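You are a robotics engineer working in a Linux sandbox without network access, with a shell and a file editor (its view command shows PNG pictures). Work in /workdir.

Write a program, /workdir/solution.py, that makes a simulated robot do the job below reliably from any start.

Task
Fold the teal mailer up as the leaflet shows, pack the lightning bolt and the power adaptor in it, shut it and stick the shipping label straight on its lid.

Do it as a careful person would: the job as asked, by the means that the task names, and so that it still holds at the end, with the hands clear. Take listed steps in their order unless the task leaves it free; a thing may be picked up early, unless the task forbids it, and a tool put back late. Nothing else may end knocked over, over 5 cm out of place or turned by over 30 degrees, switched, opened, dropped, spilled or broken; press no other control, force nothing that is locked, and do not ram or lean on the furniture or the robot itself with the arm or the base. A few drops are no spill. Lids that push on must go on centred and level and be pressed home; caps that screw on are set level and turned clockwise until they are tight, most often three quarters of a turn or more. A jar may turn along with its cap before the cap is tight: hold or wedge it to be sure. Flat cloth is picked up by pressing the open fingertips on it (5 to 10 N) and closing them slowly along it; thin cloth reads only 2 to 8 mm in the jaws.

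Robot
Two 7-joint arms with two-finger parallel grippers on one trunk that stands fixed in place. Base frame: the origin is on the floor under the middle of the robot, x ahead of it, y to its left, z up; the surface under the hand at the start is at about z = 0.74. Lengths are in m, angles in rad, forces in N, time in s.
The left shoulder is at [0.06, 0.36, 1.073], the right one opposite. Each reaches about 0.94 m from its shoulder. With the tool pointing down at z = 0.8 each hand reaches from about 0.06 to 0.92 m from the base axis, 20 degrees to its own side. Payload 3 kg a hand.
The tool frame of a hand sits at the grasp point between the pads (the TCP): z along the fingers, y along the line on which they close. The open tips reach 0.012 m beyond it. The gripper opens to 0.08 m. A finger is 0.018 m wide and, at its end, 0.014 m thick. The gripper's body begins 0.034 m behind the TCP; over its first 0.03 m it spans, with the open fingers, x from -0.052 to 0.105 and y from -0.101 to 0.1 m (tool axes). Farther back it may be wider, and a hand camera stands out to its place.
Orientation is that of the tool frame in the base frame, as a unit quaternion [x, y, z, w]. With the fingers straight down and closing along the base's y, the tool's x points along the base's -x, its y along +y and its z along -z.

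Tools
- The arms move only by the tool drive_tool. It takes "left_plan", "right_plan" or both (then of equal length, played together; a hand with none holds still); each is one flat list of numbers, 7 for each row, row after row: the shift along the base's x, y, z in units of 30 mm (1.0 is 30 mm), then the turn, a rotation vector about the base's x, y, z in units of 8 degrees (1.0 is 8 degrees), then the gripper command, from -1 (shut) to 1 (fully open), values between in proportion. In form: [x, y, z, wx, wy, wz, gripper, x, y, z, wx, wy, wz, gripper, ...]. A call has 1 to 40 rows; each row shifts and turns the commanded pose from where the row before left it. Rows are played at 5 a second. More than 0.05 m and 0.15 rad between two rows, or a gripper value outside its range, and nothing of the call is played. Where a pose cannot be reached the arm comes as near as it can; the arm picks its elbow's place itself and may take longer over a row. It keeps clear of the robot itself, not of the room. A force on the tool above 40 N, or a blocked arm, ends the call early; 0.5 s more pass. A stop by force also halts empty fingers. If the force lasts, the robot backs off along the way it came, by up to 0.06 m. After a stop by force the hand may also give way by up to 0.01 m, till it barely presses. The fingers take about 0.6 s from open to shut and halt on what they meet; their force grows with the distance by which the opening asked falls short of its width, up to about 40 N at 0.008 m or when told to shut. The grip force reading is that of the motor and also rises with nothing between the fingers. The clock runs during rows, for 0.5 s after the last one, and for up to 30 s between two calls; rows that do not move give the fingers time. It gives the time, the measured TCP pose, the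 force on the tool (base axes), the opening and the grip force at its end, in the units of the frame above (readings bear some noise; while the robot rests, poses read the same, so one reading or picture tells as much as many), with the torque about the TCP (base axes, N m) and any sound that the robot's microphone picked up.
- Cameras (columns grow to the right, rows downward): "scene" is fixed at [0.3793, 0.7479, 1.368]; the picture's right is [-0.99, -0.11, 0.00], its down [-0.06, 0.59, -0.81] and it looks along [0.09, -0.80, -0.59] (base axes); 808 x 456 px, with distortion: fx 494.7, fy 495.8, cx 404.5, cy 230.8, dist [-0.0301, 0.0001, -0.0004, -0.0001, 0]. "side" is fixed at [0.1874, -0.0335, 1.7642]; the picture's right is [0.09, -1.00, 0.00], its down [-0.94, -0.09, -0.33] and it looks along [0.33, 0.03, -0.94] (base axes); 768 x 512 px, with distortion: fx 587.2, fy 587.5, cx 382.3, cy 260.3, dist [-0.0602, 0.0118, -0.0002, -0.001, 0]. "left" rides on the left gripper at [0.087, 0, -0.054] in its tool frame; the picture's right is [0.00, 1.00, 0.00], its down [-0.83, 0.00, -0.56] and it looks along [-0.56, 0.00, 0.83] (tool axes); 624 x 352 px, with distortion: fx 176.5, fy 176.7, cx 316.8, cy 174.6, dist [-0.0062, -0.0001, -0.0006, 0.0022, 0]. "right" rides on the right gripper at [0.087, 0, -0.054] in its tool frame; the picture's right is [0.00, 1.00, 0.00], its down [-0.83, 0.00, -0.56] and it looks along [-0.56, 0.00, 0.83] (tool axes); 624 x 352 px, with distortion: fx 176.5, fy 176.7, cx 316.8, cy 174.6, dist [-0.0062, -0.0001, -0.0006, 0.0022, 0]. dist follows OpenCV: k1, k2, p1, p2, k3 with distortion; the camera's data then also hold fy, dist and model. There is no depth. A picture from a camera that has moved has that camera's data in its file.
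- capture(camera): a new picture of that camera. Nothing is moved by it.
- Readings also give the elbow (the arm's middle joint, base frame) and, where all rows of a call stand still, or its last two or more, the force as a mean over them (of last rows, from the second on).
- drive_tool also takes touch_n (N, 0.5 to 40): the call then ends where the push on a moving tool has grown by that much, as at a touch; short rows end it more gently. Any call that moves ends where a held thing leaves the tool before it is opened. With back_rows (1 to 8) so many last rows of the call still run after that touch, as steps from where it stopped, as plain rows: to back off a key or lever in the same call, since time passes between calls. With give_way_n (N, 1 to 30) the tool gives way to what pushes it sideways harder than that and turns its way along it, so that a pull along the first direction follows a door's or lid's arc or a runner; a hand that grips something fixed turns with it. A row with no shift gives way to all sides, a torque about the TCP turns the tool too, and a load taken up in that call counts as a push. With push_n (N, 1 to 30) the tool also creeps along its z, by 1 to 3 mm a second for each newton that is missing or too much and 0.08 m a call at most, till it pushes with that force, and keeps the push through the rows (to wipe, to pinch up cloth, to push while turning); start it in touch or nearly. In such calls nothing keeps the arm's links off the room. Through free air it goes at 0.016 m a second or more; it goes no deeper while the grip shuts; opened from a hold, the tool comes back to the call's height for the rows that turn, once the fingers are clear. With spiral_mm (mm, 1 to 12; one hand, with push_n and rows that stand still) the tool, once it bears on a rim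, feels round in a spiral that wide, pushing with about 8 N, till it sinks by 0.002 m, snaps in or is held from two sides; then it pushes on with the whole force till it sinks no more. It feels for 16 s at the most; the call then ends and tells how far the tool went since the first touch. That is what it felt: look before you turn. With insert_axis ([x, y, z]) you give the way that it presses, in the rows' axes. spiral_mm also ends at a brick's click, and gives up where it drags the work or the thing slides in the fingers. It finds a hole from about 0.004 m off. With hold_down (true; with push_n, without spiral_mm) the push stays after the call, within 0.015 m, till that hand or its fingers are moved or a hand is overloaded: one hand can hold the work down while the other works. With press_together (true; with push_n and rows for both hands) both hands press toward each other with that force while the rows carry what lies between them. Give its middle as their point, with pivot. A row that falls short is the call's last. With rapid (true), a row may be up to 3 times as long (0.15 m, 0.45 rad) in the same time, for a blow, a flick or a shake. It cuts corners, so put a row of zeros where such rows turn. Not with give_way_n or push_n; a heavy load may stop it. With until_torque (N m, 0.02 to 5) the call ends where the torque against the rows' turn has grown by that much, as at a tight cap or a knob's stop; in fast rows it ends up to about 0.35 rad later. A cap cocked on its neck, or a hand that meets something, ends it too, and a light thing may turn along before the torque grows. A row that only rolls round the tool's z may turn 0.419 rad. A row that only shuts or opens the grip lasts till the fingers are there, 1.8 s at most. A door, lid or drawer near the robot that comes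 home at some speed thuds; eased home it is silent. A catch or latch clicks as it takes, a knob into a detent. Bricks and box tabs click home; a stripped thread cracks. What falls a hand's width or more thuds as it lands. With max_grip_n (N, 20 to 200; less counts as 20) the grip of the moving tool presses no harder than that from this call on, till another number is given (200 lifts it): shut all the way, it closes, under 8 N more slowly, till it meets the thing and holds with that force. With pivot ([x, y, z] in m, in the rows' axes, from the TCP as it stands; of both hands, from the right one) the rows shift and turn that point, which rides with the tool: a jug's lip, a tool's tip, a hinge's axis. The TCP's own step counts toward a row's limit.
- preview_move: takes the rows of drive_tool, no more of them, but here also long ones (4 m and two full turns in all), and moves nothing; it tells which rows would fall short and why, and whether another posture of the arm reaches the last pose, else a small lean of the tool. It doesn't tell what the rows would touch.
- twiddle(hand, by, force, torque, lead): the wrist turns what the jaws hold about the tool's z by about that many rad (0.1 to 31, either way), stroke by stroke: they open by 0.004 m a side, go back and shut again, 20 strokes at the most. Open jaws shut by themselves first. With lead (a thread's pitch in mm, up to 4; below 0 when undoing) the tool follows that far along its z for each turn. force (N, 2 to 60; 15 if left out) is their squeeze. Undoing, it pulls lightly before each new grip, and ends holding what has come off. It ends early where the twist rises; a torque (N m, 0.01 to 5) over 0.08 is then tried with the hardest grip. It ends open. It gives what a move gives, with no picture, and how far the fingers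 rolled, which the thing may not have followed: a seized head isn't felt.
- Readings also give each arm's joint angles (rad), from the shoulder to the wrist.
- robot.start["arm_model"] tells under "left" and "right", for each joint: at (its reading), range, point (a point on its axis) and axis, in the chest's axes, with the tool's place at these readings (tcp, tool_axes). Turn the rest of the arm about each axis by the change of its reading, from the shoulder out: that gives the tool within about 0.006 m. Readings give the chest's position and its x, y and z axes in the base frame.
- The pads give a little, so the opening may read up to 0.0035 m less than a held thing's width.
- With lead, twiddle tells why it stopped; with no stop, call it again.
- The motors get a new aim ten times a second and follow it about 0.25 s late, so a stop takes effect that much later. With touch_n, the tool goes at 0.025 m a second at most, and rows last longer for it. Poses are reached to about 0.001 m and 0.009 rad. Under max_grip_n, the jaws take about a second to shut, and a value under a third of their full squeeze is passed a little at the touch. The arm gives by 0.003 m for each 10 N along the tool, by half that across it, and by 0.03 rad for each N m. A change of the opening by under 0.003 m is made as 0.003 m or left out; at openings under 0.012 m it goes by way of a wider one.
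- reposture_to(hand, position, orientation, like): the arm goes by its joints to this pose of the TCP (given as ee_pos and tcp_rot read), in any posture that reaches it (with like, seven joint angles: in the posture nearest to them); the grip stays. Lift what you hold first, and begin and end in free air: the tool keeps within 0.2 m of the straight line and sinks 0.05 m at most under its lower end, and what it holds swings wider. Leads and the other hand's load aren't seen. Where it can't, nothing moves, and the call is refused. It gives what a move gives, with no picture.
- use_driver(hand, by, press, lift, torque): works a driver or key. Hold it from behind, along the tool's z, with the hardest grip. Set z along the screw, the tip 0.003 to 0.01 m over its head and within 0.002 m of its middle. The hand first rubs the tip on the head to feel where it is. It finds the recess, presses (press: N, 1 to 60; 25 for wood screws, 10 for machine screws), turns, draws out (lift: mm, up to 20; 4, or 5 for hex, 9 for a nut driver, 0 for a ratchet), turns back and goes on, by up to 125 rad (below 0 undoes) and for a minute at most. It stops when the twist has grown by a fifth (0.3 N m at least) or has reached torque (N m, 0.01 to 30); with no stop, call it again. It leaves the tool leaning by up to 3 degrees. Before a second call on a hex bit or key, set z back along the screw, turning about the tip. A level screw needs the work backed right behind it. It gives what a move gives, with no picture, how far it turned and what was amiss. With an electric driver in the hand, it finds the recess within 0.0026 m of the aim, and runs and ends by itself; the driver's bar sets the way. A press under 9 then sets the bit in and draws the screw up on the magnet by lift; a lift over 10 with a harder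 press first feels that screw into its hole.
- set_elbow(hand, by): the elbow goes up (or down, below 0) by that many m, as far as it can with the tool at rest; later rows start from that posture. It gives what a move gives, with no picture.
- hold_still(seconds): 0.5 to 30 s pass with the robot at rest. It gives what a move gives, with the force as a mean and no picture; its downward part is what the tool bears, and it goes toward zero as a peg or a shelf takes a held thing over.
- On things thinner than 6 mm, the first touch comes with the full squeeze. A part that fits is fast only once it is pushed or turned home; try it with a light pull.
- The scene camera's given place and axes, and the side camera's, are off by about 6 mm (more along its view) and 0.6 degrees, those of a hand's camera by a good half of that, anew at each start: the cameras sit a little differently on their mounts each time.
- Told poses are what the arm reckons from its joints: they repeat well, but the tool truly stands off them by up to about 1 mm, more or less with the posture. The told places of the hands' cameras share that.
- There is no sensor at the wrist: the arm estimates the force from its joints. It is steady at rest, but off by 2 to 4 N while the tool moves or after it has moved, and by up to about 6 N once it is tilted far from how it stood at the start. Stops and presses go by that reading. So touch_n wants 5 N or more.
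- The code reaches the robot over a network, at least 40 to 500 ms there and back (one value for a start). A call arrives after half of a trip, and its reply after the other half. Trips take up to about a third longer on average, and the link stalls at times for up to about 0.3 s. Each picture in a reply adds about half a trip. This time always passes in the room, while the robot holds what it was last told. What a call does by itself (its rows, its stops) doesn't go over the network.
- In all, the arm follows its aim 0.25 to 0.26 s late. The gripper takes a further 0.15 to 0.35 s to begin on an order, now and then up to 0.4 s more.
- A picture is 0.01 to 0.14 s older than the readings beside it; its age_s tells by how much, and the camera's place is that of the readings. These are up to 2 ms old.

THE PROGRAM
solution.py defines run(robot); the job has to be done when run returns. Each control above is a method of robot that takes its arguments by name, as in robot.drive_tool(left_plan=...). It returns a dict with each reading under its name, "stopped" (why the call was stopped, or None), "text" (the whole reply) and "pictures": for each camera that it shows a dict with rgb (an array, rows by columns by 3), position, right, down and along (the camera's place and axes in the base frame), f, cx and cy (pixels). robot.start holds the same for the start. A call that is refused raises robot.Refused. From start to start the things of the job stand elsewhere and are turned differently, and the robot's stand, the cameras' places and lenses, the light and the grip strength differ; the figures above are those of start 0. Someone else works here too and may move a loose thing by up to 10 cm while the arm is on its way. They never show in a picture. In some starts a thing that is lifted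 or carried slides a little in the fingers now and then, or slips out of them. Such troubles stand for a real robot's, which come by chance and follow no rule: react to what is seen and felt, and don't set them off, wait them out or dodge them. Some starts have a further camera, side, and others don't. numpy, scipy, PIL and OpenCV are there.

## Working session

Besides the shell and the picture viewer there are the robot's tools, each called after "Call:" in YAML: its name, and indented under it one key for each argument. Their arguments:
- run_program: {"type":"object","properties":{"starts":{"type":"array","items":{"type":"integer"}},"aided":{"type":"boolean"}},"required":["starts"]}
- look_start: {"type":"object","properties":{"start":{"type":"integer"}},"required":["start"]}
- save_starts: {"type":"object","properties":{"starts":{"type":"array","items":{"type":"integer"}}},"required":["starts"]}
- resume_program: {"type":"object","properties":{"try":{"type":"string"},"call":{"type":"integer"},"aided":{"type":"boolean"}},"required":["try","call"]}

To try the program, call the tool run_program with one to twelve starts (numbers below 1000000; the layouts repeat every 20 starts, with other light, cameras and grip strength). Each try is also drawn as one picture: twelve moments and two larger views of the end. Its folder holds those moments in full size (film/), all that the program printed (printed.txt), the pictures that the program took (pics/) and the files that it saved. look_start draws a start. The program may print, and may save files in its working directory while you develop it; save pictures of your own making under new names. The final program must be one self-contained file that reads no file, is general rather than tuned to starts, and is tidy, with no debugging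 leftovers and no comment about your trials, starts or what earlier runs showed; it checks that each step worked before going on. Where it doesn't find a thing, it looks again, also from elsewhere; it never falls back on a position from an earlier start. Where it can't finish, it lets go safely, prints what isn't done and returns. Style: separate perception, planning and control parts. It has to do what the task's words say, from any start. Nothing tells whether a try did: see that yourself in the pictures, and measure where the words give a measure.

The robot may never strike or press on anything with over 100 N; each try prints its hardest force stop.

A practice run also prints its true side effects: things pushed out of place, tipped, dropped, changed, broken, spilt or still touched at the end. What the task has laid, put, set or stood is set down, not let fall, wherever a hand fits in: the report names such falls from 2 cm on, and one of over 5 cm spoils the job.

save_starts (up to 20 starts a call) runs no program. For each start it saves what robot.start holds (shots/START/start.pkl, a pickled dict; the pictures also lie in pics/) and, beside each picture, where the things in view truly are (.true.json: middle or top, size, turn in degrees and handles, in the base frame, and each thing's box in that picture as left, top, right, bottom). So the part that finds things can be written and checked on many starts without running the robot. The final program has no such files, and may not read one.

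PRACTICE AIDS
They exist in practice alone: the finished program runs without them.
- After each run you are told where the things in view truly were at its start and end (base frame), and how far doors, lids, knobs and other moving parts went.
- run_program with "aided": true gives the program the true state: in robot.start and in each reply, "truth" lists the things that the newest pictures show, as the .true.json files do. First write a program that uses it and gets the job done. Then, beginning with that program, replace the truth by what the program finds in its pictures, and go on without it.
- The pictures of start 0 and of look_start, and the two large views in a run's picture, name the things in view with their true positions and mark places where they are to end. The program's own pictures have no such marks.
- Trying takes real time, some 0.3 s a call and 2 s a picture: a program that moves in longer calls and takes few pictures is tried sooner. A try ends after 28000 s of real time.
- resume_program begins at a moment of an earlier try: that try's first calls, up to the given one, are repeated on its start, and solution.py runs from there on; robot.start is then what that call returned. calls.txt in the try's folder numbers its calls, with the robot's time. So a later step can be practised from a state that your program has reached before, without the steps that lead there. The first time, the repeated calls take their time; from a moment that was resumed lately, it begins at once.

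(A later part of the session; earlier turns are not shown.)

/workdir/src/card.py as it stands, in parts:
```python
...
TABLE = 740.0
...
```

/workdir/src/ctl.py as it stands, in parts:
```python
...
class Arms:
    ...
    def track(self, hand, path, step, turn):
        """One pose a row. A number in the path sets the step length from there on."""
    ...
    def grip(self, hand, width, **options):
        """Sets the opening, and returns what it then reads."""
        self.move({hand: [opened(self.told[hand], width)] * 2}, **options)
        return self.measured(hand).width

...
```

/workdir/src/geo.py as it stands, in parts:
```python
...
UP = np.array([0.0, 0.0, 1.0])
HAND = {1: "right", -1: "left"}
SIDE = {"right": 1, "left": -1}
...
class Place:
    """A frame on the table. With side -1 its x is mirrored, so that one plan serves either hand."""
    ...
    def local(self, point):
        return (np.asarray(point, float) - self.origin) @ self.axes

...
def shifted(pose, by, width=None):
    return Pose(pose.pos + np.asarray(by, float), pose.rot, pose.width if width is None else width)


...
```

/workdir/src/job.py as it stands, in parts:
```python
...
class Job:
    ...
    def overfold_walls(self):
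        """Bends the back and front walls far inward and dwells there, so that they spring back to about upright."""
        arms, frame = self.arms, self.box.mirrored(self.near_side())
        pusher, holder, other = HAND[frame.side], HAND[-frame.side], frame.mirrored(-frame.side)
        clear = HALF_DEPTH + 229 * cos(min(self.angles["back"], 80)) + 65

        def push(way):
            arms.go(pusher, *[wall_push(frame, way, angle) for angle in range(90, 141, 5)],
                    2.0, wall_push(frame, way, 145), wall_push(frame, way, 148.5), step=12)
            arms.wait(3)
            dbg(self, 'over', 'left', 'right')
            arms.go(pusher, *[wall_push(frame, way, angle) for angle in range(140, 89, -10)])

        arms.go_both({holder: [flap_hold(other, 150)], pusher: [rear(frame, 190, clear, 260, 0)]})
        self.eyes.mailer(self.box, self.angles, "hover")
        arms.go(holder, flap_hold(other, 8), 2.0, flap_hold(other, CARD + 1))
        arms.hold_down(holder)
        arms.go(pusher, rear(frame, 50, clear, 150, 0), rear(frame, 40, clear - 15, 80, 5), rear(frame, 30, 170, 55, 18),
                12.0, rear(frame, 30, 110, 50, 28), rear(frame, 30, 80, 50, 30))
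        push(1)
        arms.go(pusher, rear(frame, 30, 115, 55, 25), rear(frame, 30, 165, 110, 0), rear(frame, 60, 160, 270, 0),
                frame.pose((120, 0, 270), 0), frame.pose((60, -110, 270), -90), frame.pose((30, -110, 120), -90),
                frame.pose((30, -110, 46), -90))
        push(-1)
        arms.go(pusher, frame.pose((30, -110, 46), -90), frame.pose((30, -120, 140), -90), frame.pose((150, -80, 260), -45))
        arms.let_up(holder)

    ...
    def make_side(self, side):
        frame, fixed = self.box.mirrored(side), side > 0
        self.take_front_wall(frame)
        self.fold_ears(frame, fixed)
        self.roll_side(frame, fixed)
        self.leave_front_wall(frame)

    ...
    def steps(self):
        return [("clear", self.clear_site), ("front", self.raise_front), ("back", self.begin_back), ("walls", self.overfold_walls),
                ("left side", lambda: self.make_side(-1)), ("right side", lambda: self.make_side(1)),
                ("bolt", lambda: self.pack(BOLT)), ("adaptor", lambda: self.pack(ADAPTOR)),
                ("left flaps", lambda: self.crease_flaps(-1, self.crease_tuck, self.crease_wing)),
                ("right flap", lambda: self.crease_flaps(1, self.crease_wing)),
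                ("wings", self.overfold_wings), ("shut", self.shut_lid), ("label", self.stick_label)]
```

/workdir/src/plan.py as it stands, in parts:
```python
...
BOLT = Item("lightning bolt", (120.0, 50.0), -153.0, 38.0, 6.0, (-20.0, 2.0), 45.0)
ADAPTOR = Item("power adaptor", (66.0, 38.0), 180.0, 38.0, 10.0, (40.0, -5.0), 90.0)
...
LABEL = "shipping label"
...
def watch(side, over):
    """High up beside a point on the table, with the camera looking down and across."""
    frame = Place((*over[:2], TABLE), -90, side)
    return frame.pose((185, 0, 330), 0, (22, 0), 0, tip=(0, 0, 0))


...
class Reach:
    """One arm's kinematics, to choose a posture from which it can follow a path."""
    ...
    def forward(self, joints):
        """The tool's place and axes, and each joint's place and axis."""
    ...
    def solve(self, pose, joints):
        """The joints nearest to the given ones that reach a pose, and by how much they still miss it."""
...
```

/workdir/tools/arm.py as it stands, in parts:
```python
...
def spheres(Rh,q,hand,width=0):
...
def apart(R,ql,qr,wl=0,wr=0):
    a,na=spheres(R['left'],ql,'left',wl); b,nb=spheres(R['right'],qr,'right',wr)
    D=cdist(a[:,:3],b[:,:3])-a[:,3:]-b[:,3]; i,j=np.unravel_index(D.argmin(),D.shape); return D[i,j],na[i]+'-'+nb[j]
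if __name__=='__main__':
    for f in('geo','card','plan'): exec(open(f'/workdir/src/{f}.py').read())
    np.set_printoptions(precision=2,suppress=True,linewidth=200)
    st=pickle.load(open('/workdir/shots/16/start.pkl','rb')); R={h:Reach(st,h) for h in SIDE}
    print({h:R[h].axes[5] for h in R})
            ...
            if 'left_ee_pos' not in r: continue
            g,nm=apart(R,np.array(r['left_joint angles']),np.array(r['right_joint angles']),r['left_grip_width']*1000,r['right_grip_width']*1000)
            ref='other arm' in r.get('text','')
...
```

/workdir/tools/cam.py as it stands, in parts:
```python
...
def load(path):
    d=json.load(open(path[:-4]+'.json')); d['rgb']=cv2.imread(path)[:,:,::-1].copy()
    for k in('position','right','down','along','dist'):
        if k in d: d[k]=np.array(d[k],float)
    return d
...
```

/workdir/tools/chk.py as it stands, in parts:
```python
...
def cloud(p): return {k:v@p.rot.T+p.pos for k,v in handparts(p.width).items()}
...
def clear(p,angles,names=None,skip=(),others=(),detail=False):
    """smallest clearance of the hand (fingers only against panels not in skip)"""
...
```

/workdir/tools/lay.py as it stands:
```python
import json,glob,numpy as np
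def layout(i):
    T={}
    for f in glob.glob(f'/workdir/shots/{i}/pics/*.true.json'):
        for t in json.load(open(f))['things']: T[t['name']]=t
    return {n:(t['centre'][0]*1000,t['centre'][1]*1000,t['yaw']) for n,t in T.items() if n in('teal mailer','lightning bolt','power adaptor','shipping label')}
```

```bash
cd /workdir && cat > tools/dry.py <<'E'
import sys,pickle,numpy as np
sys.path.insert(0,'/workdir/tools')
from arm import spheres,apart
from lay import layout
exec(open('/workdir/tools/chk.py').read())
for f in('plan','ctl','job'): exec(open(f'/workdir/src/{f}.py').read())
np.set_printoptions(precision=1,suppress=True,linewidth=200)
EDGE=[300,300,250,350,350,400,350,300,300,300,200,400,400,200,250,400,300,250,400,350]
REC=[]; PH=['']; MARK=['']
def dbg(j,name,*a): MARK[0]=str(name)
class Rob:
    start=pickle.load(open('/workdir/shots/16/start.pkl','rb'))
    class Refused(Exception): pass
RR={h:Reach(Rob.start,h) for h in SIDE}
class Arms(Arms):
    def __init__(s,r):
        super().__init__(r); s.q={h:np.array(r.start[h+'_joint angles']) for h in SIDE}; s.push=0
    def move(s,paths,step=45.0,turn=7.5,loose=False,**o):
        T={h:s.track(h,p,step,turn) for h,p in paths.items()}; n=max(map(len,T.values()))
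        line=sys._getframe(1)
        while line.f_code.co_name in('go','go_both','grip','pinch','press','hold_down','let_up','touch','both'): line=line.f_back
        for i in range(1,n):
            miss={}
            for h,t in T.items():
                if i<len(t): s.q[h],miss[h]=RR[h].solve(t[i],s.q[h]); s.told[h]=t[i]
            REC.append((PH[0],f'{line.f_code.co_name[:9]}:{line.f_lineno}',dict(s.q),dict(s.told),miss))
        s.clicks+=1
    def touch(s,h,by): s.move({h:[shifted(s.told[h],by*.45)]}); return s.told[h]
    def measured(s,h): return s.told[h] if hasattr(s,'told') else super().measured(h)
    def pinch(s,h,*a,**k): s.grip(h,0)
    def hold_down(s,h,f=0): pass
    def force(s,h): return s.push+np.array([0,0,20.])
    def wait(s,t): pass
    def fly(s,h,p,like): s.told[h]=p; s.q[h],m=RR[h].solve(p,like); REC.append((PH[0],'fly',dict(s.q),dict(s.told),{h:m}))
    def joints(s,h): return s.q[h]
def report(rec=None,only=False):
    by={}
    for ph,at,q,told,miss in rec or REC:
        m=by.setdefault(ph,{})
        def low(k,v,extra=''):
            if k not in m or v<m[k][0]: m[k]=(v,at+extra)
        g,n=apart(RR,q['left'],q['right'],told['left'].width,told['right'].width); low('arms',g,' '+n)
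        for h in miss:
            Rh=RR[h]; room=np.minimum(q[h]-Rh.low,Rh.high-q[h]); low(h[0]+'lim',room.min()-10*miss[h]*(miss[h]>2e-3),f' J{room.argmin()+1}')
            pos,rot,P,A=Rh.forward(q[h]); J=np.vstack([np.cross(A,(pos-P)/300).T,A.T]); low(h[0]+'sv',np.linalg.svd(J)[1][-1])
            S,N=spheres(Rh,q[h],h); k=[i for i,n in enumerate(N) if n in('elbow','fore','l6') and S[i,0]>150]
            if k: low(h[0]+'low',(S[k,2]-S[k,3]).min()-TABLE)
    lim={'arms':30,'lim':.15,'sv':.1,'low':90}
    for ph,m in by.items():
        bad=[f'{k}={v:.{0 if abs(v)>3 else 2}f}@{at}' for k,(v,at) in m.items() if v<lim[k if k=='arms' else k[1:]]]
        if bad or not only: print(f'  {ph}:',*bad)
def height_map(site,phases):
    xs=np.arange(-420,421,30); ys=np.arange(390,-271,-30); M=np.full((len(ys),len(xs)),999.)
    for ph,at,q,told,miss in REC:
        if ph not in phases: continue
        for h in miss:
            P=site.local(np.vstack(list(cloud(told[h]).values())))
            ix=np.round((P[:,0]+420)/30).astype(int); iy=np.round((390-P[:,1])/30).astype(int); ok=(ix>=0)&(ix<len(xs))&(iy>=0)&(iy<len(ys))
            np.minimum.at(M,(iy[ok],ix[ok]),P[ok,2])
    print('    '+''.join(f'{x:5d}' for x in xs))
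    for y,r in zip(ys,M):
        if r.min()<100: print(f'{y:4d}'+''.join(f'{v:5.0f}' if v<100 else '    .' for v in r))
class Eyes:
    def __init__(s,a): pass
    def mailer(s,b,a,t=''): return b,a
    def places(s): return s.job.places
def make(i):
    L=layout(i); j=Job(Rob()); j.eyes.job=j
    j.places={n:Place((x,y,815 if n==LABEL else TABLE),a) for n,(x,y,a) in L.items()}; j.box=j.places.pop('teal mailer'); j.angles={'front':60,'back':58}
    return j
E
cat > /tmp/t1.py <<'E'
exec(open('/workdir/tools/dry.py').read())
for gx,gy in((475,10),(450,10)):
    REC.clear(); j=make(19); j.site=j.box=Place((gx,gy,TABLE),-90); print(gx,gy)
    j.places[BOLT.name]=Place((620,350,740),-90); j.places[ADAPTOR.name]=Place((620,350,740),-90)
    for n,f in j.steps()[3:]:
        PH[0]='x'
        for s,h in HAND.items(): j.arms.fly(h,watch(s,j.box.origin),j.arms.ELBOW_UP)
        PH[0]=n; f()
    report()
    if gx==475:
        for ph in(['walls'],['left side'],['left flaps','right flap','wings','shut']): print(ph); height_map(j.site,ph)
E
time python3 /tmp/t1.py
```

```text
475 10
  x:
  walls:
  left side: arms=-21@fold_ears:224 l6-fore llim=-6@roll_side:233 J6 lsv=0.05@fold_ears:214
  right side: arms=-37@roll_side:259 fore-fore rlim=-0.87@fold_ears:214 J6 rsv=0.07@fold_ears:214
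  bolt: llim=0.12@pack:306 J4
  adaptor:
  left flaps: rlim=0.10@crease_fl:350 J4 llim=-0.38@crease_wi:337 J5
  right flap: llim=0.07@crease_fl:350 J4 rlim=-0.14@crease_wi:337 J5
  wings:
  shut:
  label: arms=-0.02@stick_lab:409 cam-palm rlim=-2.05@stick_lab:397 J5
['walls']
     -420 -390 -360 -330 -300 -270 -240 -210 -180 -150 -120  -90  -60  -30    0   30   60   90  120  150  180  210  240  270  300  330  360  390  420
 300    .    .    .    .    .    .    .    .    .    .    .    .    .    .   77   77   77    .    .    .    .    .    .    .    .    .    .    .    .
 270    .    .    .    .    .    .    .    .    .    .    .    .    .    .   61   61   61    .    .    .    .    .    .    .    .    .    .    .    .
 240    .    .    .    .    .    .    .    .    .    .    .    .    .    .   51   51   51    .    .    .    .    .    .    .    .    .    .    .    .
 210    .    .    .    .    .    .    .    .    .    .    .    .   93   93   46   46   46   93   93    .    .    .    .    .    .    .    .    .    .
 180    .    .    .    .    .    .    .    .    .    .    .    .   86   86   46   46   46   86   86    .    .    .    .    .    .    .    .    .    .
 150    .    .    .    .    .    .    .    .    .    .    .    .   81   81   59   48   59   81   81    .    .    .    .    .    .    .    .    .    .
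 120    .    .    .    .    .    .    .    .    .    .    .    .   80   80   60   46   60   80   80    .    .    .    .    .    .    .    .    .    .
  90    .    .    .    .    .    .   71   50   50    .    .    .   81   81   62   45   62   81   81    .    .    .    .    .    .    .    .    .    .
  60    .    .    .    .    .    .   71    4    4    .    .    .   69   69   59   44   59   69   69    .    .    .    .    .    .    .    .    .    .
  30    .    .    .    .   63   63   71    4    4   60    .    .   71   71   47   28   47   71   71    .    .    .    .    .    .    .    .    .    .
   0    .    .    .    .   63   63   71   50   50   60    .    .   78   78   52   31   52   78   78    .    .    .    .    .    .    .    .    .    .
 -30    .    .    .    .   63   63   71    4    4   60    .    .   78   78   52   32   52   78   78    .    .    .    .    .    .    .    .    .    .
 -60    .    .    .    .    .    .   71    4    4    .    .    .   87   87   66   48   66   87   87    .    .    .    .    .    .    .    .    .    .
 -90    .    .    .    .    .    .   71   50   50    .    .    .   92   92   66   46   66   92   92    .    .    .    .    .    .    .    .    .    .
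-120    .    .    .    .    .    .    .    .    .    .    .    .   92   92   66   46   66   92   92    .    .    .    .    .    .    .    .    .    .
['left side']
     -420 -390 -360 -330 -300 -270 -240 -210 -180 -150 -120  -90  -60  -30    0   30   60   90  120  150  180  210  240  270  300  330  360  390  420
 210    .    .    .    .    .   77   68   68   87    .    .    .    .    .    .    .    .    .    .    .    .    .    .    .    .    .    .    .    .
 180    .    .    .    .    .   76   67   39   38   40    .    .    .    .    .    .    .    .    .    .    .    .    .    .    .    .    .    .    .
 150    .    .    .    .    .   65   63   45   36   38    .    .    .    .    .    .    .    .    .    .    .    .    .    .    .    .    .    .    .
 120    .    .    .   69   19   19   31   29   32   84    .    .    .    .    .    .    .    .    .    .    .    .    .    .    .    .    .    .    .
  90    .    .    .   47   18   18   24   21   34   36   37   97   99    .    .    .    .    .    .    .    .    .    .    .    .    .    .    .    .
  60    .    .    .   68   21   15   18   15   42   34   34   65   35   81   82    .    .    .    .    .    .    .    .    .    .    .    .    .    .
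  30    .    .    .   96   37   15   15   14   17   27   30   30   30   71   71    .   93   82   86   99    .    .    .    .    .    .    .    .    .
   0    .   48   36   28   34   15   15   13   13   22   24   24   24   43   67    .   90   80   84   96    .    .    .    .    .    .    .    .    .
 -30    .   48   36   28   34   18   14   17   39   30   36   38   38   63   63    .   40   57   83   59   37   34    .    .    .    .    .    .    .
 -60    .    .    .  100   68   40   14   14   23   38   38   57   57   85   85    .   37   51   80   56   34   32    .    .    .    .    .    .    .
 -90    .    .    .  100   81   73   29   16   20   28   35   37   37   94   94    .   36   52   77   56   31   35    .    .    .    .    .    .    .
-120    .    .    .  100   81   73   69   46   32   29   35   35   35    .    .    .   76   69   75   86    .    .    .    .    .    .    .    .    .
-150    .    .    .    .    .    .   97   97   97   38   38   58   58    .    .    .   77   66   72   83    .    .    .    .    .    .    .    .    .
-180    .    .    .    .    .    .    .    .    .   38   38   84   84    .    .    .   86   86   85   90    .    .    .    .    .    .    .    .    .
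-210    .    .    .    .    .    .    .    .    .   84   84   84    .    .    .    .    .    .    .    .    .    .    .    .    .    .    .    .    .
-240    .    .    .    .    .    .    .    .    .   84   84   84    .    .    .    .    .    .    .    .    .    .    .    .    .    .    .    .    .
['left flaps', 'right flap', 'wings', 'shut']
     -420 -390 -360 -330 -300 -270 -240 -210 -180 -150 -120  -90  -60  -30    0   30   60   90  120  150  180  210  240  270  300  330  360  390  420
  90    .    .    .    .    .   99   90   81   65   65   65   65    .    .    .    .    .    .    .    .    .    .   90   99    .    .    .    .    .
  60    .    .    .    .    .   99   90   55   55   44   45   53    .    .   82    .    .    .   96   96   96   97   90   99    .    .    .    .    .
  30    .    .   95   96   96   96   90   57   56   45   46   54    .    .   63    .    .    .   96   96   96   97   90   99    .    .    .    .    .
   0    .    .   93   94   94   95   90   62   65   53   54   61    .    .   89    .    .    .    .    .    .   90   90    .    .    .    .    .    .
 -30    .    .    .    .    .    .   90   75   75   63   64   77   89   89   69   89   89    .    .    .   90   90   90    .    .    .    .    .    .
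 -60    .    .    .    .    .    .    .   90   90   64   64    .   69   69   68   69   69    .    .   94   90   90    .    .    .    .    .    .    .
 -90    .    .    .    .    .    .    .    .   90   82   82    .    .    .   92    .    .    .    .   90   90    .    .    .    .    .    .    .    .
-150    .    .    .    .    .    .    .    .    .    .    .    .   69   69    .   69   69    .    .    .    .    .    .    .    .    .    .    .    .
-180    .    .    .    .    .    .    .    .    .    .    .    .   89   89    .   89   89    .    .    .    .    .    .    .    .    .    .    .    .
450 10
  x:
  walls:
  left side: arms=-25@fold_ears:226 l6-fore llim=-5@roll_side:233 J6
  right side: arms=-4@fold_ears:214 fore-l6 llim=0.13@leave_fro:195 J4 rlim=-4@roll_side:233 J6
  bolt: llim=0.04@pack:306 J4
  adaptor: llim=0.10@pack:314 J4
  left flaps: rlim=0.04@crease_fl:350 J4 llim=-0.49@crease_wi:337 J5
  right flap: llim=0.01@crease_fl:350 J4 rlim=-0.47@crease_wi:337 J5
  wings:
  shut:
  label: arms=-0.02@stick_lab:409 cam-palm rlim=-2.61@stick_lab:413 J4 rsv=0.08@stick_lab:413
real	0m7.262s
user	0m7.340s
sys	0m0.048s
```

```bash
cd /workdir && cat >> tools/dry.py <<'E'
def postures(h,pose,step=.2):
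    Rh=RR[h]; out=[]
    for seed in(Arms.ELBOW_UP,):
        q0,m=Rh.solve(pose,seed)
        for sg in(1,-1):
            q=q0; last=None; L=[]
            for _ in range(40):
                pos,rot,P,A=Rh.forward(q); n=np.linalg.svd(np.vstack([np.cross(A,(pos-P)/300).T,A.T]))[2][-1]
                n=n*np.sign(n@last) if last is not None else n*sg*np.sign(n[2]); last=n
                q,m=Rh.solve(pose,q+step*n)
                if m>2e-3 or np.minimum(q-Rh.low,Rh.high-q).min()<.05: break
                L.append(q)
            out=out+L if sg<0 else L[::-1]+[q0]
    return out
def score(h,q,path):
    Rh=RR[h]; lim=sv=low=9e9; Q=[]; wl=ws=''
    for at,p in path:
        q,m=Rh.solve(p,q); Q.append(q); room=np.minimum(q-Rh.low,Rh.high-q); r=room.min()-10*m*(m>2e-3)
        if r<lim: lim,wl=r,f'{at} J{room.argmin()+1}'
        pos,rot,P,A=Rh.forward(q); s=np.linalg.svd(np.vstack([np.cross(A,(pos-P)/300).T,A.T]))[1][-1]
        if s<sv: sv,ws=s,at
        low=min(low,min([P[k,2]-70-TABLE for k in(3,4) if P[k,0]>120]+[999]))
        if lim<-1: break
    return lim,sv,low,wl,ws,Q
E
cat > /tmp/t2.py <<'E'
exec(open('/workdir/tools/dry.py').read())
gx,gy=float(sys.argv[1]),float(sys.argv[2])
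j=make(19); j.site=j.box=Place((gx,gy,TABLE),-90)
j.places[BOLT.name]=Place((620,350,740),-90); j.places[ADAPTOR.name]=Place((620,350,740),-90)
for n,f in j.steps():
    if n not in sys.argv[3:]: continue
    for s,h in HAND.items(): j.arms.fly(h,watch(s,j.box.origin),j.arms.ELBOW_UP)
    REC.clear(); f()
    for h in SIDE:
        path=[(at,t[h]) for _,at,q,t,m in REC if h in m]; print(n,h)
        if path:
          for q in postures(h,watch(SIDE[h],j.box.origin),.3):
            lim,sv,low,wl,ws,Q=score(h,q,path)
            if lim>-.3: print(q,f'lim {lim:.2f} {wl} sv {sv:.2f} {ws} low {low:.0f}')
E
time python3 /tmp/t2.py 475 10 "left side" "left flaps"
```

```text
left side right
[-1.4 -1.6  1.1  2.4  1.5  2.1 -2.1] lim 0.00 take_fron:185 J2 sv 0.41 leave_fro:195 low 174
[-1.3 -1.4  1.1  2.4  1.4  2.  -2.1] lim 0.18 take_fron:187 J2 sv 0.44 leave_fro:195 low 177
[-1.2 -1.2  1.1  2.4  1.3  1.8 -2.1] lim 0.29 leave_fro:195 J4 sv 0.47 leave_fro:195 low 181
[-1.1 -1.   1.1  2.4  1.2  1.6 -2. ] lim 0.30 leave_fro:195 J4 sv 0.47 leave_fro:195 low 184
[-1.  -0.8  1.1  2.4  1.1  1.4 -2. ] lim 0.30 leave_fro:195 J4 sv 0.40 leave_fro:195 low 186
[-0.9 -0.7  1.   2.4  1.   1.3 -1.9] lim 0.29 leave_fro:195 J4 sv 0.23 leave_fro:195 low 189
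[-0.7 -0.5  0.9  2.4  0.9  1.2 -1.8] lim 0.18 leave_fro:195 J4 sv 0.09 leave_fro:195 low 179
[-0.5 -0.5  0.7  2.4  0.8  1.1 -1.8] lim 0.21 roll_side:236 J6 sv 0.09 take_fron:187 low 188
[-0.3 -0.4  0.6  2.4  0.7  1.  -1.7] lim 0.26 take_fron:185 J4 sv 0.06 roll_side:238 low 199
[-0.1 -0.4  0.4  2.5  0.6  1.  -1.6] lim 0.25 leave_fro:195 J4 sv 0.11 roll_side:238 low 197
[ 0.1 -0.3  0.2  2.5  0.5  1.  -1.6] lim 0.24 leave_fro:195 J4 sv 0.15 roll_side:238 low 196
[ 0.3 -0.3  0.   2.5  0.5  0.9 -1.5] lim 0.23 leave_fro:195 J4 sv 0.18 roll_side:238 low 195
[ 0.5 -0.3 -0.2  2.5  0.4  0.9 -1.5] lim 0.22 leave_fro:195 J4 sv 0.18 leave_fro:195 low 194
[ 0.7 -0.4 -0.4  2.5  0.3  0.9 -1.4] lim 0.20 leave_fro:195 J4 sv 0.16 leave_fro:195 low 193
[ 0.9 -0.4 -0.6  2.5  0.2  0.9 -1.3] lim 0.18 leave_fro:195 J4 sv 0.09 leave_fro:195 low 191
[ 1.7 -1.1 -1.2  2.4 -0.8  1.1 -0.6] lim 0.25 leave_fro:195 J4 sv 0.16 roll_side:236 low 96
[ 1.8 -1.3 -1.2  2.4 -0.9  1.2 -0.5] lim 0.28 leave_fro:195 J4 sv 0.25 roll_side:236 low 94
[ 1.8 -1.4 -1.2  2.4 -1.   1.4 -0.4] lim 0.06 roll_side:236 J2 sv 0.34 roll_side:236 low 94
[ 1.9 -1.6 -1.2  2.4 -1.2  1.5 -0.4] lim 0.00 take_fron:185 J2 sv 0.36 roll_side:236 low 95
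left side left
[-1.5 -1.5  1.   2.4  1.5  2.2 -2.2] lim 0.00 fold_ears:209 J2 sv 0.13 roll_side:233 low 124
[-1.4 -1.4  1.1  2.4  1.4  2.  -2.2] lim 0.00 fold_ears:209 J2 sv 0.13 roll_side:233 low 124
[-1.3 -1.2  1.1  2.4  1.3  1.8 -2.1] lim 0.13 fold_ears:209 J2 sv 0.12 roll_side:233 low 126
[-1.1 -1.   1.1  2.4  1.2  1.6 -2.1] lim 0.25 fold_ears:226 J3 sv 0.10 fold_ears:224 low 131
[-1.  -0.8  1.1  2.4  1.1  1.5 -2. ] lim -0.08 fold_ears:224 J3 sv 0.08 fold_ears:224 low 119
[-0.9 -0.7  1.   2.4  1.   1.3 -1.9] lim -0.08 fold_ears:224 J3 sv 0.08 fold_ears:224 low 119
[ 1.7 -1.3 -1.2  2.4 -0.9  1.3 -0.5] lim 0.00 fold_ears:214 J2 sv 0.25 fold_ears:214 low 81
[ 1.8 -1.5 -1.2  2.4 -1.1  1.4 -0.4] lim 0.00 fold_ears:214 J2 sv 0.35 fold_ears:214 low 81
left flaps right
[-1.4 -1.6  1.1  2.4  1.5  2.1 -2.1] lim 0.00 crease_fl:350 J2 sv 0.44 crease_fl:350 low 218
[-1.3 -1.4  1.1  2.4  1.4  2.  -2.1] lim 0.00 crease_fl:350 J2 sv 0.44 crease_fl:350 low 218
[-1.2 -1.2  1.1  2.4  1.3  1.8 -2.1] lim 0.16 crease_fl:353 J2 sv 0.47 crease_fl:350 low 218
[-1.1 -1.   1.1  2.4  1.2  1.6 -2. ] lim 0.22 crease_fl:350 J4 sv 0.49 crease_fl:350 low 218
[-1.  -0.8  1.1  2.4  1.1  1.4 -2. ] lim 0.21 crease_fl:350 J4 sv 0.47 crease_fl:350 low 218
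[-0.9 -0.7  1.   2.4  1.   1.3 -1.9] lim 0.19 crease_fl:350 J4 sv 0.40 crease_fl:355 low 218
[-0.7 -0.5  0.9  2.4  0.9  1.2 -1.8] lim 0.17 crease_fl:350 J4 sv 0.32 crease_fl:355 low 218
[-0.5 -0.5  0.7  2.4  0.8  1.1 -1.8] lim 0.15 crease_fl:350 J4 sv 0.17 crease_fl:355 low 218
[-0.3 -0.4  0.6  2.4  0.7  1.  -1.7] lim 0.13 crease_fl:350 J4 sv 0.10 crease_fl:350 low 218
[-0.1 -0.4  0.4  2.5  0.6  1.  -1.6] lim 0.12 crease_fl:350 J4 sv 0.12 crease_fl:355 low 218
[ 0.1 -0.3  0.2  2.5  0.5  1.  -1.6] lim 0.11 crease_fl:350 J4 sv 0.19 crease_fl:355 low 218
[ 0.3 -0.3  0.   2.5  0.5  0.9 -1.5] lim 0.10 crease_fl:350 J4 sv 0.25 crease_fl:355 low 218
[ 0.5 -0.3 -0.2  2.5  0.4  0.9 -1.5] lim 0.10 crease_fl:350 J4 sv 0.27 crease_fl:353 low 218
[ 0.7 -0.4 -0.4  2.5  0.3  0.9 -1.4] lim 0.10 crease_fl:350 J4 sv 0.27 crease_fl:353 low 218
[ 0.9 -0.4 -0.6  2.5  0.2  0.9 -1.3] lim 0.10 crease_fl:350 J4 sv 0.27 crease_fl:353 low 218
[ 1.1 -0.5 -0.7  2.5  0.1  0.9 -1.2] lim 0.11 crease_fl:350 J4 sv 0.26 crease_fl:355 low 218
[ 1.2 -0.5 -0.9  2.5 -0.1  0.9 -1.1] lim 0.11 crease_fl:350 J4 sv 0.22 crease_fl:355 low 218
[ 1.4 -0.6 -1.   2.5 -0.2  0.9 -1. ] lim 0.12 crease_fl:350 J4 sv 0.16 crease_fl:355 low 218
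[ 1.5 -0.8 -1.1  2.5 -0.4  0.9 -0.9] lim 0.14 crease_fl:350 J4 sv 0.10 crease_fl:350 low 218
[ 1.6 -0.9 -1.2  2.5 -0.6  1.  -0.7] lim 0.00 crease_fl:353 J1 sv 0.15 crease_fl:350 low 218
[ 1.7 -1.1 -1.2  2.4 -0.8  1.1 -0.6] lim 0.18 crease_fl:350 J4 sv 0.31 crease_fl:355 low 218
[ 1.8 -1.3 -1.2  2.4 -0.9  1.2 -0.5] lim 0.20 crease_fl:350 J4 sv 0.44 crease_fl:355 low 218
[ 1.8 -1.4 -1.2  2.4 -1.   1.4 -0.4] lim 0.22 crease_fl:350 J4 sv 0.49 crease_fl:350 low 218
[ 1.9 -1.6 -1.2  2.4 -1.2  1.5 -0.4] lim 0.11 crease_fl:350 J2 sv 0.47 crease_fl:350 low 218
left flaps left
[-1.5 -1.5  1.   2.4  1.5  2.2 -2.2] lim 0.00 crease_tu:323 J5 sv 0.42 crease_tu:323 low 123
[-1.4 -1.4  1.1  2.4  1.4  2.  -2.2] lim 0.06 crease_wi:344 J2 sv 0.40 crease_tu:320 low 129
[-1.3 -1.2  1.1  2.4  1.3  1.8 -2.1] lim 0.28 crease_tu:323 J5 sv 0.36 crease_tu:320 low 136
[-1.1 -1.   1.1  2.4  1.2  1.6 -2.1] lim 0.41 crease_wi:340 J4 sv 0.30 crease_tu:320 low 142
[-1.  -0.8  1.1  2.4  1.1  1.5 -2. ] lim 0.37 crease_wi:337 J5 sv 0.20 crease_tu:320 low 147
[ 0.5 -0.4 -0.2  2.5  0.4  0.9 -1.5] lim -0.25 crease_wi:337 J5 sv 0.21 crease_wi:337 low 155
[ 0.7 -0.4 -0.4  2.5  0.3  0.9 -1.4] lim -0.11 crease_wi:337 J5 sv 0.22 crease_wi:337 low 154
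[ 0.9 -0.4 -0.6  2.5  0.2  0.9 -1.3] lim 0.00 crease_wi:337 J5 sv 0.22 crease_wi:337 low 152
[ 1.1 -0.5 -0.8  2.5  0.   0.9 -1.3] lim 0.22 crease_wi:337 J5 sv 0.08 crease_wi:344 low 150
real	0m7.060s
user	0m6.821s
sys	0m0.076s
```

```bash
cd /workdir && cat >> tools/dry.py <<'E'
def swivel(h,q):
    pos,rot,P,A=RR[h].forward(q); a=P[4]-P[0]; a/=np.linalg.norm(a); up=UP-a*a[2]; up/=np.linalg.norm(up); out=np.cross(up,a)*-SIDE[h]; e=P[3]-P[0]
    return np.degrees(np.arctan2(e@out,e@up))
def at_swivel(h,pose,psi,tries=60):
    rng=np.random.default_rng(0); Rh=RR[h]; out=[]
    for k in range(tries):
        q,m=Rh.solve(pose,rng.uniform(Rh.low,Rh.high)*[.8,.8,.8,0,.8,.6,.8]+[0,0,0,2.3,0,0,0])
        if m<2e-3 and np.minimum(q-Rh.low,Rh.high-q).min()>.1 and all(np.abs(q-o).max()>.25 for o in out): out.append(q)
    return sorted(out,key=lambda q:swivel(h,q))
def table(h,rec,tries=150,other=True,minlim=0.05):
    rec=[r for r in rec if h in r[4]]; path=[(at,t[h]) for _,at,q,t,m in rec]; o='left' if h=='right' else 'right'
    for q in at_swivel(h,path[0][1],0,tries):
        lim,sv,low,wl,ws,Q=score(h,q,path)
        if lim<minlim or abs(swivel(h,q))>125: continue
        g=min((apart(RR,*((x,r[2][o]) if h=='left' else (r[2][o],x)),r[3]['left'].width,r[3]['right'].width)+(r[1],) for x,r in zip(Q[::2],rec[::2])))
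        print(f'{swivel(h,q):4.0f}',q,f'lim {lim:.2f} {wl} sv {sv:.2f} {ws} low {low:.0f} arms {g[0]:.0f} {g[1]} {g[2]} -> {swivel(h,Q[-1]):.0f}',Q[-1])
E
cat > /tmp/t2.py <<'E'
exec(open('/workdir/tools/dry.py').read())
gx,gy=float(sys.argv[1]),float(sys.argv[2])
j=make(19); j.site=j.box=Place((gx,gy,TABLE),-90)
for s,h in HAND.items(): j.arms.fly(h,watch(s,j.box.origin),j.arms.ELBOW_UP)
print([swivel(h,j.arms.q[h]) for h in SIDE])
REC.clear(); j.make_side(-1)
for nm in('fold_ears','roll_side'):
    print(nm); table('left',[r for r in REC if r[1].startswith(nm)])
E
time python3 /tmp/t2.py 475 10; grep -n "" src/job.py | sed -n 205,232p | cut -c1-60
```

```text
[np.float64(-0.011210110825432216), np.float64(0.6374317415592872)]
fold_ears
 -79 [-1.2 -1.3  1.1  2.5  1.3  1.8 -2.1] lim 0.05 fold_ears:209 J2 sv 0.23 fold_ears:224 low 124 arms -63 fore-fore fold_ears:223 -> -40 [-1.3 -0.7  1.8  2.5  1.2  0.6 -0.5]
 -59 [-1.  -1.   1.1  2.5  1.2  1.5 -2.1] lim 0.20 fold_ears:226 J3 sv 0.07 fold_ears:224 low 133 arms -55 fore-fore fold_ears:224 -> -17 [-1.6 -0.3  2.   2.6  0.8  0.3 -0.2]
roll_side
 -66 [-1.3 -1.2  1.7  2.5  1.5  1.1 -0.8] lim 0.46 roll_side:233 J4 sv 0.42 roll_side:233 low 174 arms -50 fore-fore roll_side:245 -> -56 [-1.1 -1.   1.5  2.5  1.1  1.2 -0.4]
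 -62 [ 1.9  1.1 -1.5  2.5  1.5  1.  -0.8] lim 0.46 roll_side:233 J4 sv 0.38 roll_side:233 low 174 arms -50 fore-fore roll_side:245 -> -52 [ 2.   0.9 -1.6  2.5  1.1  1.1 -0.4]
 -41 [-1.3 -0.7  1.8  2.5  1.3  0.7 -0.7] lim 0.43 roll_side:233 J4 sv 0.12 roll_side:233 low 174 arms -46 fore-fore roll_side:258 -> -32 [-1.1 -0.6  1.5  2.5  0.8  0.9 -0.2]
 -32 [ 1.8  0.6 -1.3  2.5  1.2  0.6 -0.6] lim 0.41 roll_side:233 J4 sv 0.10 roll_side:233 low 174 arms -46 fore-fore roll_side:258 -> -32 [ 2.1  0.5 -1.7  2.5  0.8  0.9 -0.2]
 -22 [-1.5 -0.4  1.9  2.6  1.   0.4 -0.5] lim 0.40 roll_side:233 J4 sv 0.15 roll_side:233 low 174 arms -45 fore-fore roll_side:258 -> -28 [-1.1 -0.5  1.5  2.5  0.7  0.8 -0.1]
  -9 [-1.8 -0.2  2.2  2.6  0.5  0.3 -0.2] lim 0.30 roll_side:245 J3 sv 0.15 roll_side:259 low 174 arms -35 fore-fore roll_side:258 -> -12 [-0.9 -0.2  1.3  2.5  0.3  0.7  0.1]
  -8 [ 1.3  0.2 -0.9  2.6  0.5  0.3 -0.2] lim 0.39 roll_side:233 J4 sv 0.13 roll_side:259 low 174 arms -34 fore-fore roll_side:258 -> -11 [ 2.3  0.2 -1.9  2.5  0.3  0.7  0.2]
  -4 [ 0.9  0.1 -0.5  2.6  0.2  0.2 -0. ] lim 0.38 roll_side:233 J4 sv 0.16 roll_side:233 low 174 arms -24 fore-fore roll_side:245 -> 6 [ 1.4 -0.1 -1.1  2.5 -0.2  0.7  0.5]
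  -2 [ 0.6  0.1 -0.2  2.7  0.1  0.2  0.1] lim 0.38 roll_side:233 J4 sv 0.17 roll_side:233 low 174 arms -16 fore-fore roll_side:245 -> 3 [ 1.1 -0.1 -0.8  2.5 -0.1  0.7  0.4]
   1 [ 0.1  0.1  0.2  2.7 -0.1  0.2  0.2] lim 0.37 roll_side:233 J4 sv 0.17 roll_side:233 low 174 arms -1 fore-fore roll_side:245 -> 2 [ 0.8 -0.1 -0.4  2.5 -0.   0.7  0.4]
   5 [-0.4  0.1  0.7  2.6 -0.3  0.2  0.4] lim 0.33 roll_side:233 J4 sv 0.12 roll_side:233 low 155 arms 22 fore-fore roll_side:245 -> 0 [ 0.5 -0.1 -0.1  2.5 -0.   0.7  0.4]
  10 [-0.7  0.2  0.9  2.6 -0.6  0.3  0.6] lim 0.36 roll_side:233 J4 sv 0.15 roll_side:233 low 124 arms 50 palm-cam roll_side:258 -> -2 [-0.1 -0.1  0.5  2.5  0.   0.7  0.3]
  22 [ 2.1 -0.4 -1.9  2.6 -1.   0.4  0.9] lim 0.08 roll_side:245 J1 sv 0.21 roll_side:259 low 117 arms 50 palm-cam roll_side:258 -> 19 [ 1.8 -0.3 -1.4  2.5 -0.5  0.7  0.7]
  33 [-1.2  0.6  1.3  2.5 -1.2  0.6  1. ] lim 0.40 roll_side:237 J2 sv 0.25 roll_side:245 low 116 arms 50 palm-cam roll_side:258 -> 39 [-1.3  0.7  1.6  2.5 -0.9  0.9  1. ]
  41 [ 1.9 -0.7 -1.8  2.5 -1.3  0.7  1.1] lim 0.34 roll_side:237 J2 sv 0.28 roll_side:245 low 115 arms 50 palm-cam roll_side:258 -> 48 [ 1.9 -0.8 -1.5  2.5 -1.   1.1  1.1]
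  51 [-1.3  0.9  1.4  2.5 -1.4  0.9  1.1] lim 0.25 roll_side:237 J2 sv 0.33 roll_side:245 low 115 arms 50 palm-cam roll_side:258 -> 60 [-1.2  1.   1.7  2.4 -1.1  1.2  1.2]
205:
206:        def back(angle):
207:            return back_ear_push(frame, angle, fixed)
208:
209:        arms.go(hand, shifted(front(-18), 90 * UP + 40 *
210:                15.0, *map(front, range(-10, 147, 12)))
211:        arms.wait(3)
212:        dbg(self, 'dwell', hand)
213:        start = shifted(back(0), frame.axes @ (3, 14, 0)
214:        arms.go(hand, *map(front, range(130, 69, -20)), 
215:                shifted(start, 50 * out + 50 * UP), shif
216:        arms.wait(3)
217:        dbg(self, 'dwell', hand)
218:        arms.go(hand, *map(back, range(135, 74, -15)), s
219:        if fixed:
220:            arms.go(hand, frame.pose((220, -20, 130), -9
221:            return
222:        arms.go(hand, back_ear_pinch(frame, 68, 40, 45),
223:        arms.pinch(hand, "the back ear")
224:        arms.go(hand, *[back_ear_pinch(frame, wall, 0) f
225:        arms.grip(hand, 30)
226:        arms.go(hand, back_ear_pinch(frame, 86, 30), bac
227:                shifted(back_ear_pinch(frame, 80, 0, 70)
228:
229:    def roll_side(self, frame, fixed):
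230:        """Tips the box to get under a side flap, rolls 
231:        arms, worker, holder = self.arms, HAND[frame.sid
232:        tipping = [wall_hold(frame, 0, roll, 95 if fixed
real	0m5.474s
user	0m5.196s
sys	0m0.063s
```

```bash
cd /workdir && cat > /tmp/t3.py <<'E'
exec(open('/workdir/tools/dry.py').read())
gx,gy=float(sys.argv[1]),float(sys.argv[2])
j=make(19); j.site=j.box=Place((gx,gy,TABLE),-90)
for s,h in HAND.items(): j.arms.fly(h,watch(s,j.box.origin),j.arms.ELBOW_UP)
REC.clear(); j.make_side(-1)
h='left'; rec=[r for r in REC if r[1].startswith('fold_ears') and h in r[4]]; path=[(at,t[h]) for _,at,q,t,m in rec]
for seed in([-.7,.3,.9,2.6,-.6,.7,-1],[-1.1,.8,1.3,2.5,-1.2,1.2,-.5],[1.9,-.9,-1.4,2.5,-1,1.1,-.5]):
    q,m=RR[h].solve(path[0][1],seed); lim,sv,low,wl,ws,Q=score(h,q,path); print(lim,wl,sv,ws,low)
    for (at,p),q in list(zip(path,Q))[::7]: print('  ',at,f'{swivel(h,q):.0f}',q)
E
time python3 /tmp/t3.py 475 10
```

```text
-1.3233817066501652 fold_ears:214 J3 0.14830431769840388 fold_ears:214 176.46948355968584
   fold_ears:209 -24 [-0.6 -0.5  0.8  2.5  0.8  1.1 -1.8]
   fold_ears:209 -20 [-0.9 -0.4  1.7  2.8  0.9  0.5 -1.5]
   fold_ears:209 -22 [-1.4 -0.5  2.2  2.6  1.1  0.4 -1.7]
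   fold_ears:209 -25 [-1.4 -0.6  2.3  2.5  1.   0.5 -1.6]
   fold_ears:214 -22 [-1.4 -0.4  2.1  2.6  0.9  0.5 -1.7]
   fold_ears:214 -18 [-2.1 -0.4  2.4  2.3  1.5  0.7 -2.3]
   fold_ears:214 -19 [-2.2 -0.6  2.5  2.3  2.   0.7 -2.4]
   fold_ears:214 -16 [-2.1 -0.5  2.6  2.4  2.4  0.4 -2.1]
   fold_ears:214 -12 [-2.1 -0.5  2.7  2.3  2.7  0.1 -1.8]
-0.9139757213554965 fold_ears:214 J6 0.11561575978450594 fold_ears:218 83.39551676205178
   fold_ears:209 60 [-1.5  1.   1.9  2.5 -0.8  1.1 -0.6]
   fold_ears:209 30 [-1.   0.5  1.4  2.7 -1.1  0.6 -0.2]
   fold_ears:209 30 [-0.7  0.6  1.   2.6 -1.2  0.5 -0.1]
   fold_ears:209 34 [-0.5  0.7  1.   2.5 -1.2  0.6 -0.1]
   fold_ears:214 30 [-0.8  0.6  1.2  2.6 -1.1  0.6 -0.2]
   fold_ears:214 46 [-1.1  0.9  1.1  2.4 -1.   0.2 -0.6]
   fold_ears:214 23 [-0.5  0.8  0.5  2.3 -1.  -0.3 -0.3]
   fold_ears:214 17 [-0.2  0.7  0.4  2.6 -0.1 -0.6 -0.2]
   fold_ears:214 7 [ 0.3  0.5  0.2  2.6  0.4 -0.5  0.2]
   fold_ears:218 -11 [ 1.1  0.5 -0.4  2.4  0.8  0.   0.1]
   fold_ears:222 5 [ 0.3  0.3  0.3  2.6  0.5 -0.3  0. ]
   fold_ears:223 -12 [ 1.   0.5 -0.5  2.3  0.5  0.5  0.2]
   fold_ears:224 -12 [ 1.1  0.5 -0.4  2.5  0.6 -0.1  0.2]
   fold_ears:226 -13 [ 1.2  0.5 -0.5  2.5  0.5  0.1  0.2]
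0.23648399707888856 fold_ears:209 J4 0.06300494505260187 fold_ears:214 81.61796213214313
   fold_ears:209 65 [ 1.6 -1.1 -1.2  2.5 -0.8  1.1 -0.6]
   fold_ears:209 40 [ 2.1 -0.7 -1.7  2.7 -1.2  0.7 -0.1]
   fold_ears:209 39 [ 2.3 -0.7 -2.   2.6 -1.3  0.7 -0.1]
   fold_ears:209 42 [ 2.5 -0.8 -2.   2.4 -1.3  0.8 -0.1]
   fold_ears:214 39 [ 2.3 -0.7 -1.9  2.6 -1.2  0.7 -0.2]
   fold_ears:214 54 [ 2.  -1.1 -2.   2.4 -1.2  0.4 -0.5]
   fold_ears:214 44 [ 2.3 -1.1 -2.3  2.2 -1.9  0.   0.5]
   fold_ears:214 70 [ 2.  -1.3 -2.   2.4 -2.4  0.6  1.3]
   fold_ears:214 78 [ 2.  -1.4 -1.9  2.5 -2.3  1.1  1.8]
   fold_ears:218 79 [ 2.2 -1.4 -1.8  2.4 -1.9  1.3  1.7]
   fold_ears:222 74 [ 2.  -1.3 -1.8  2.5 -2.   1.   1.6]
   fold_ears:223 74 [ 2.4 -1.4 -1.8  2.2 -1.5  1.3  1.3]
   fold_ears:224 69 [ 2.3 -1.3 -1.9  2.4 -2.   1.2  1.7]
   fold_ears:226 69 [ 2.3 -1.3 -1.8  2.4 -1.8  1.2  1.6]
real	0m1.497s
user	0m1.367s
sys	0m0.085s
```

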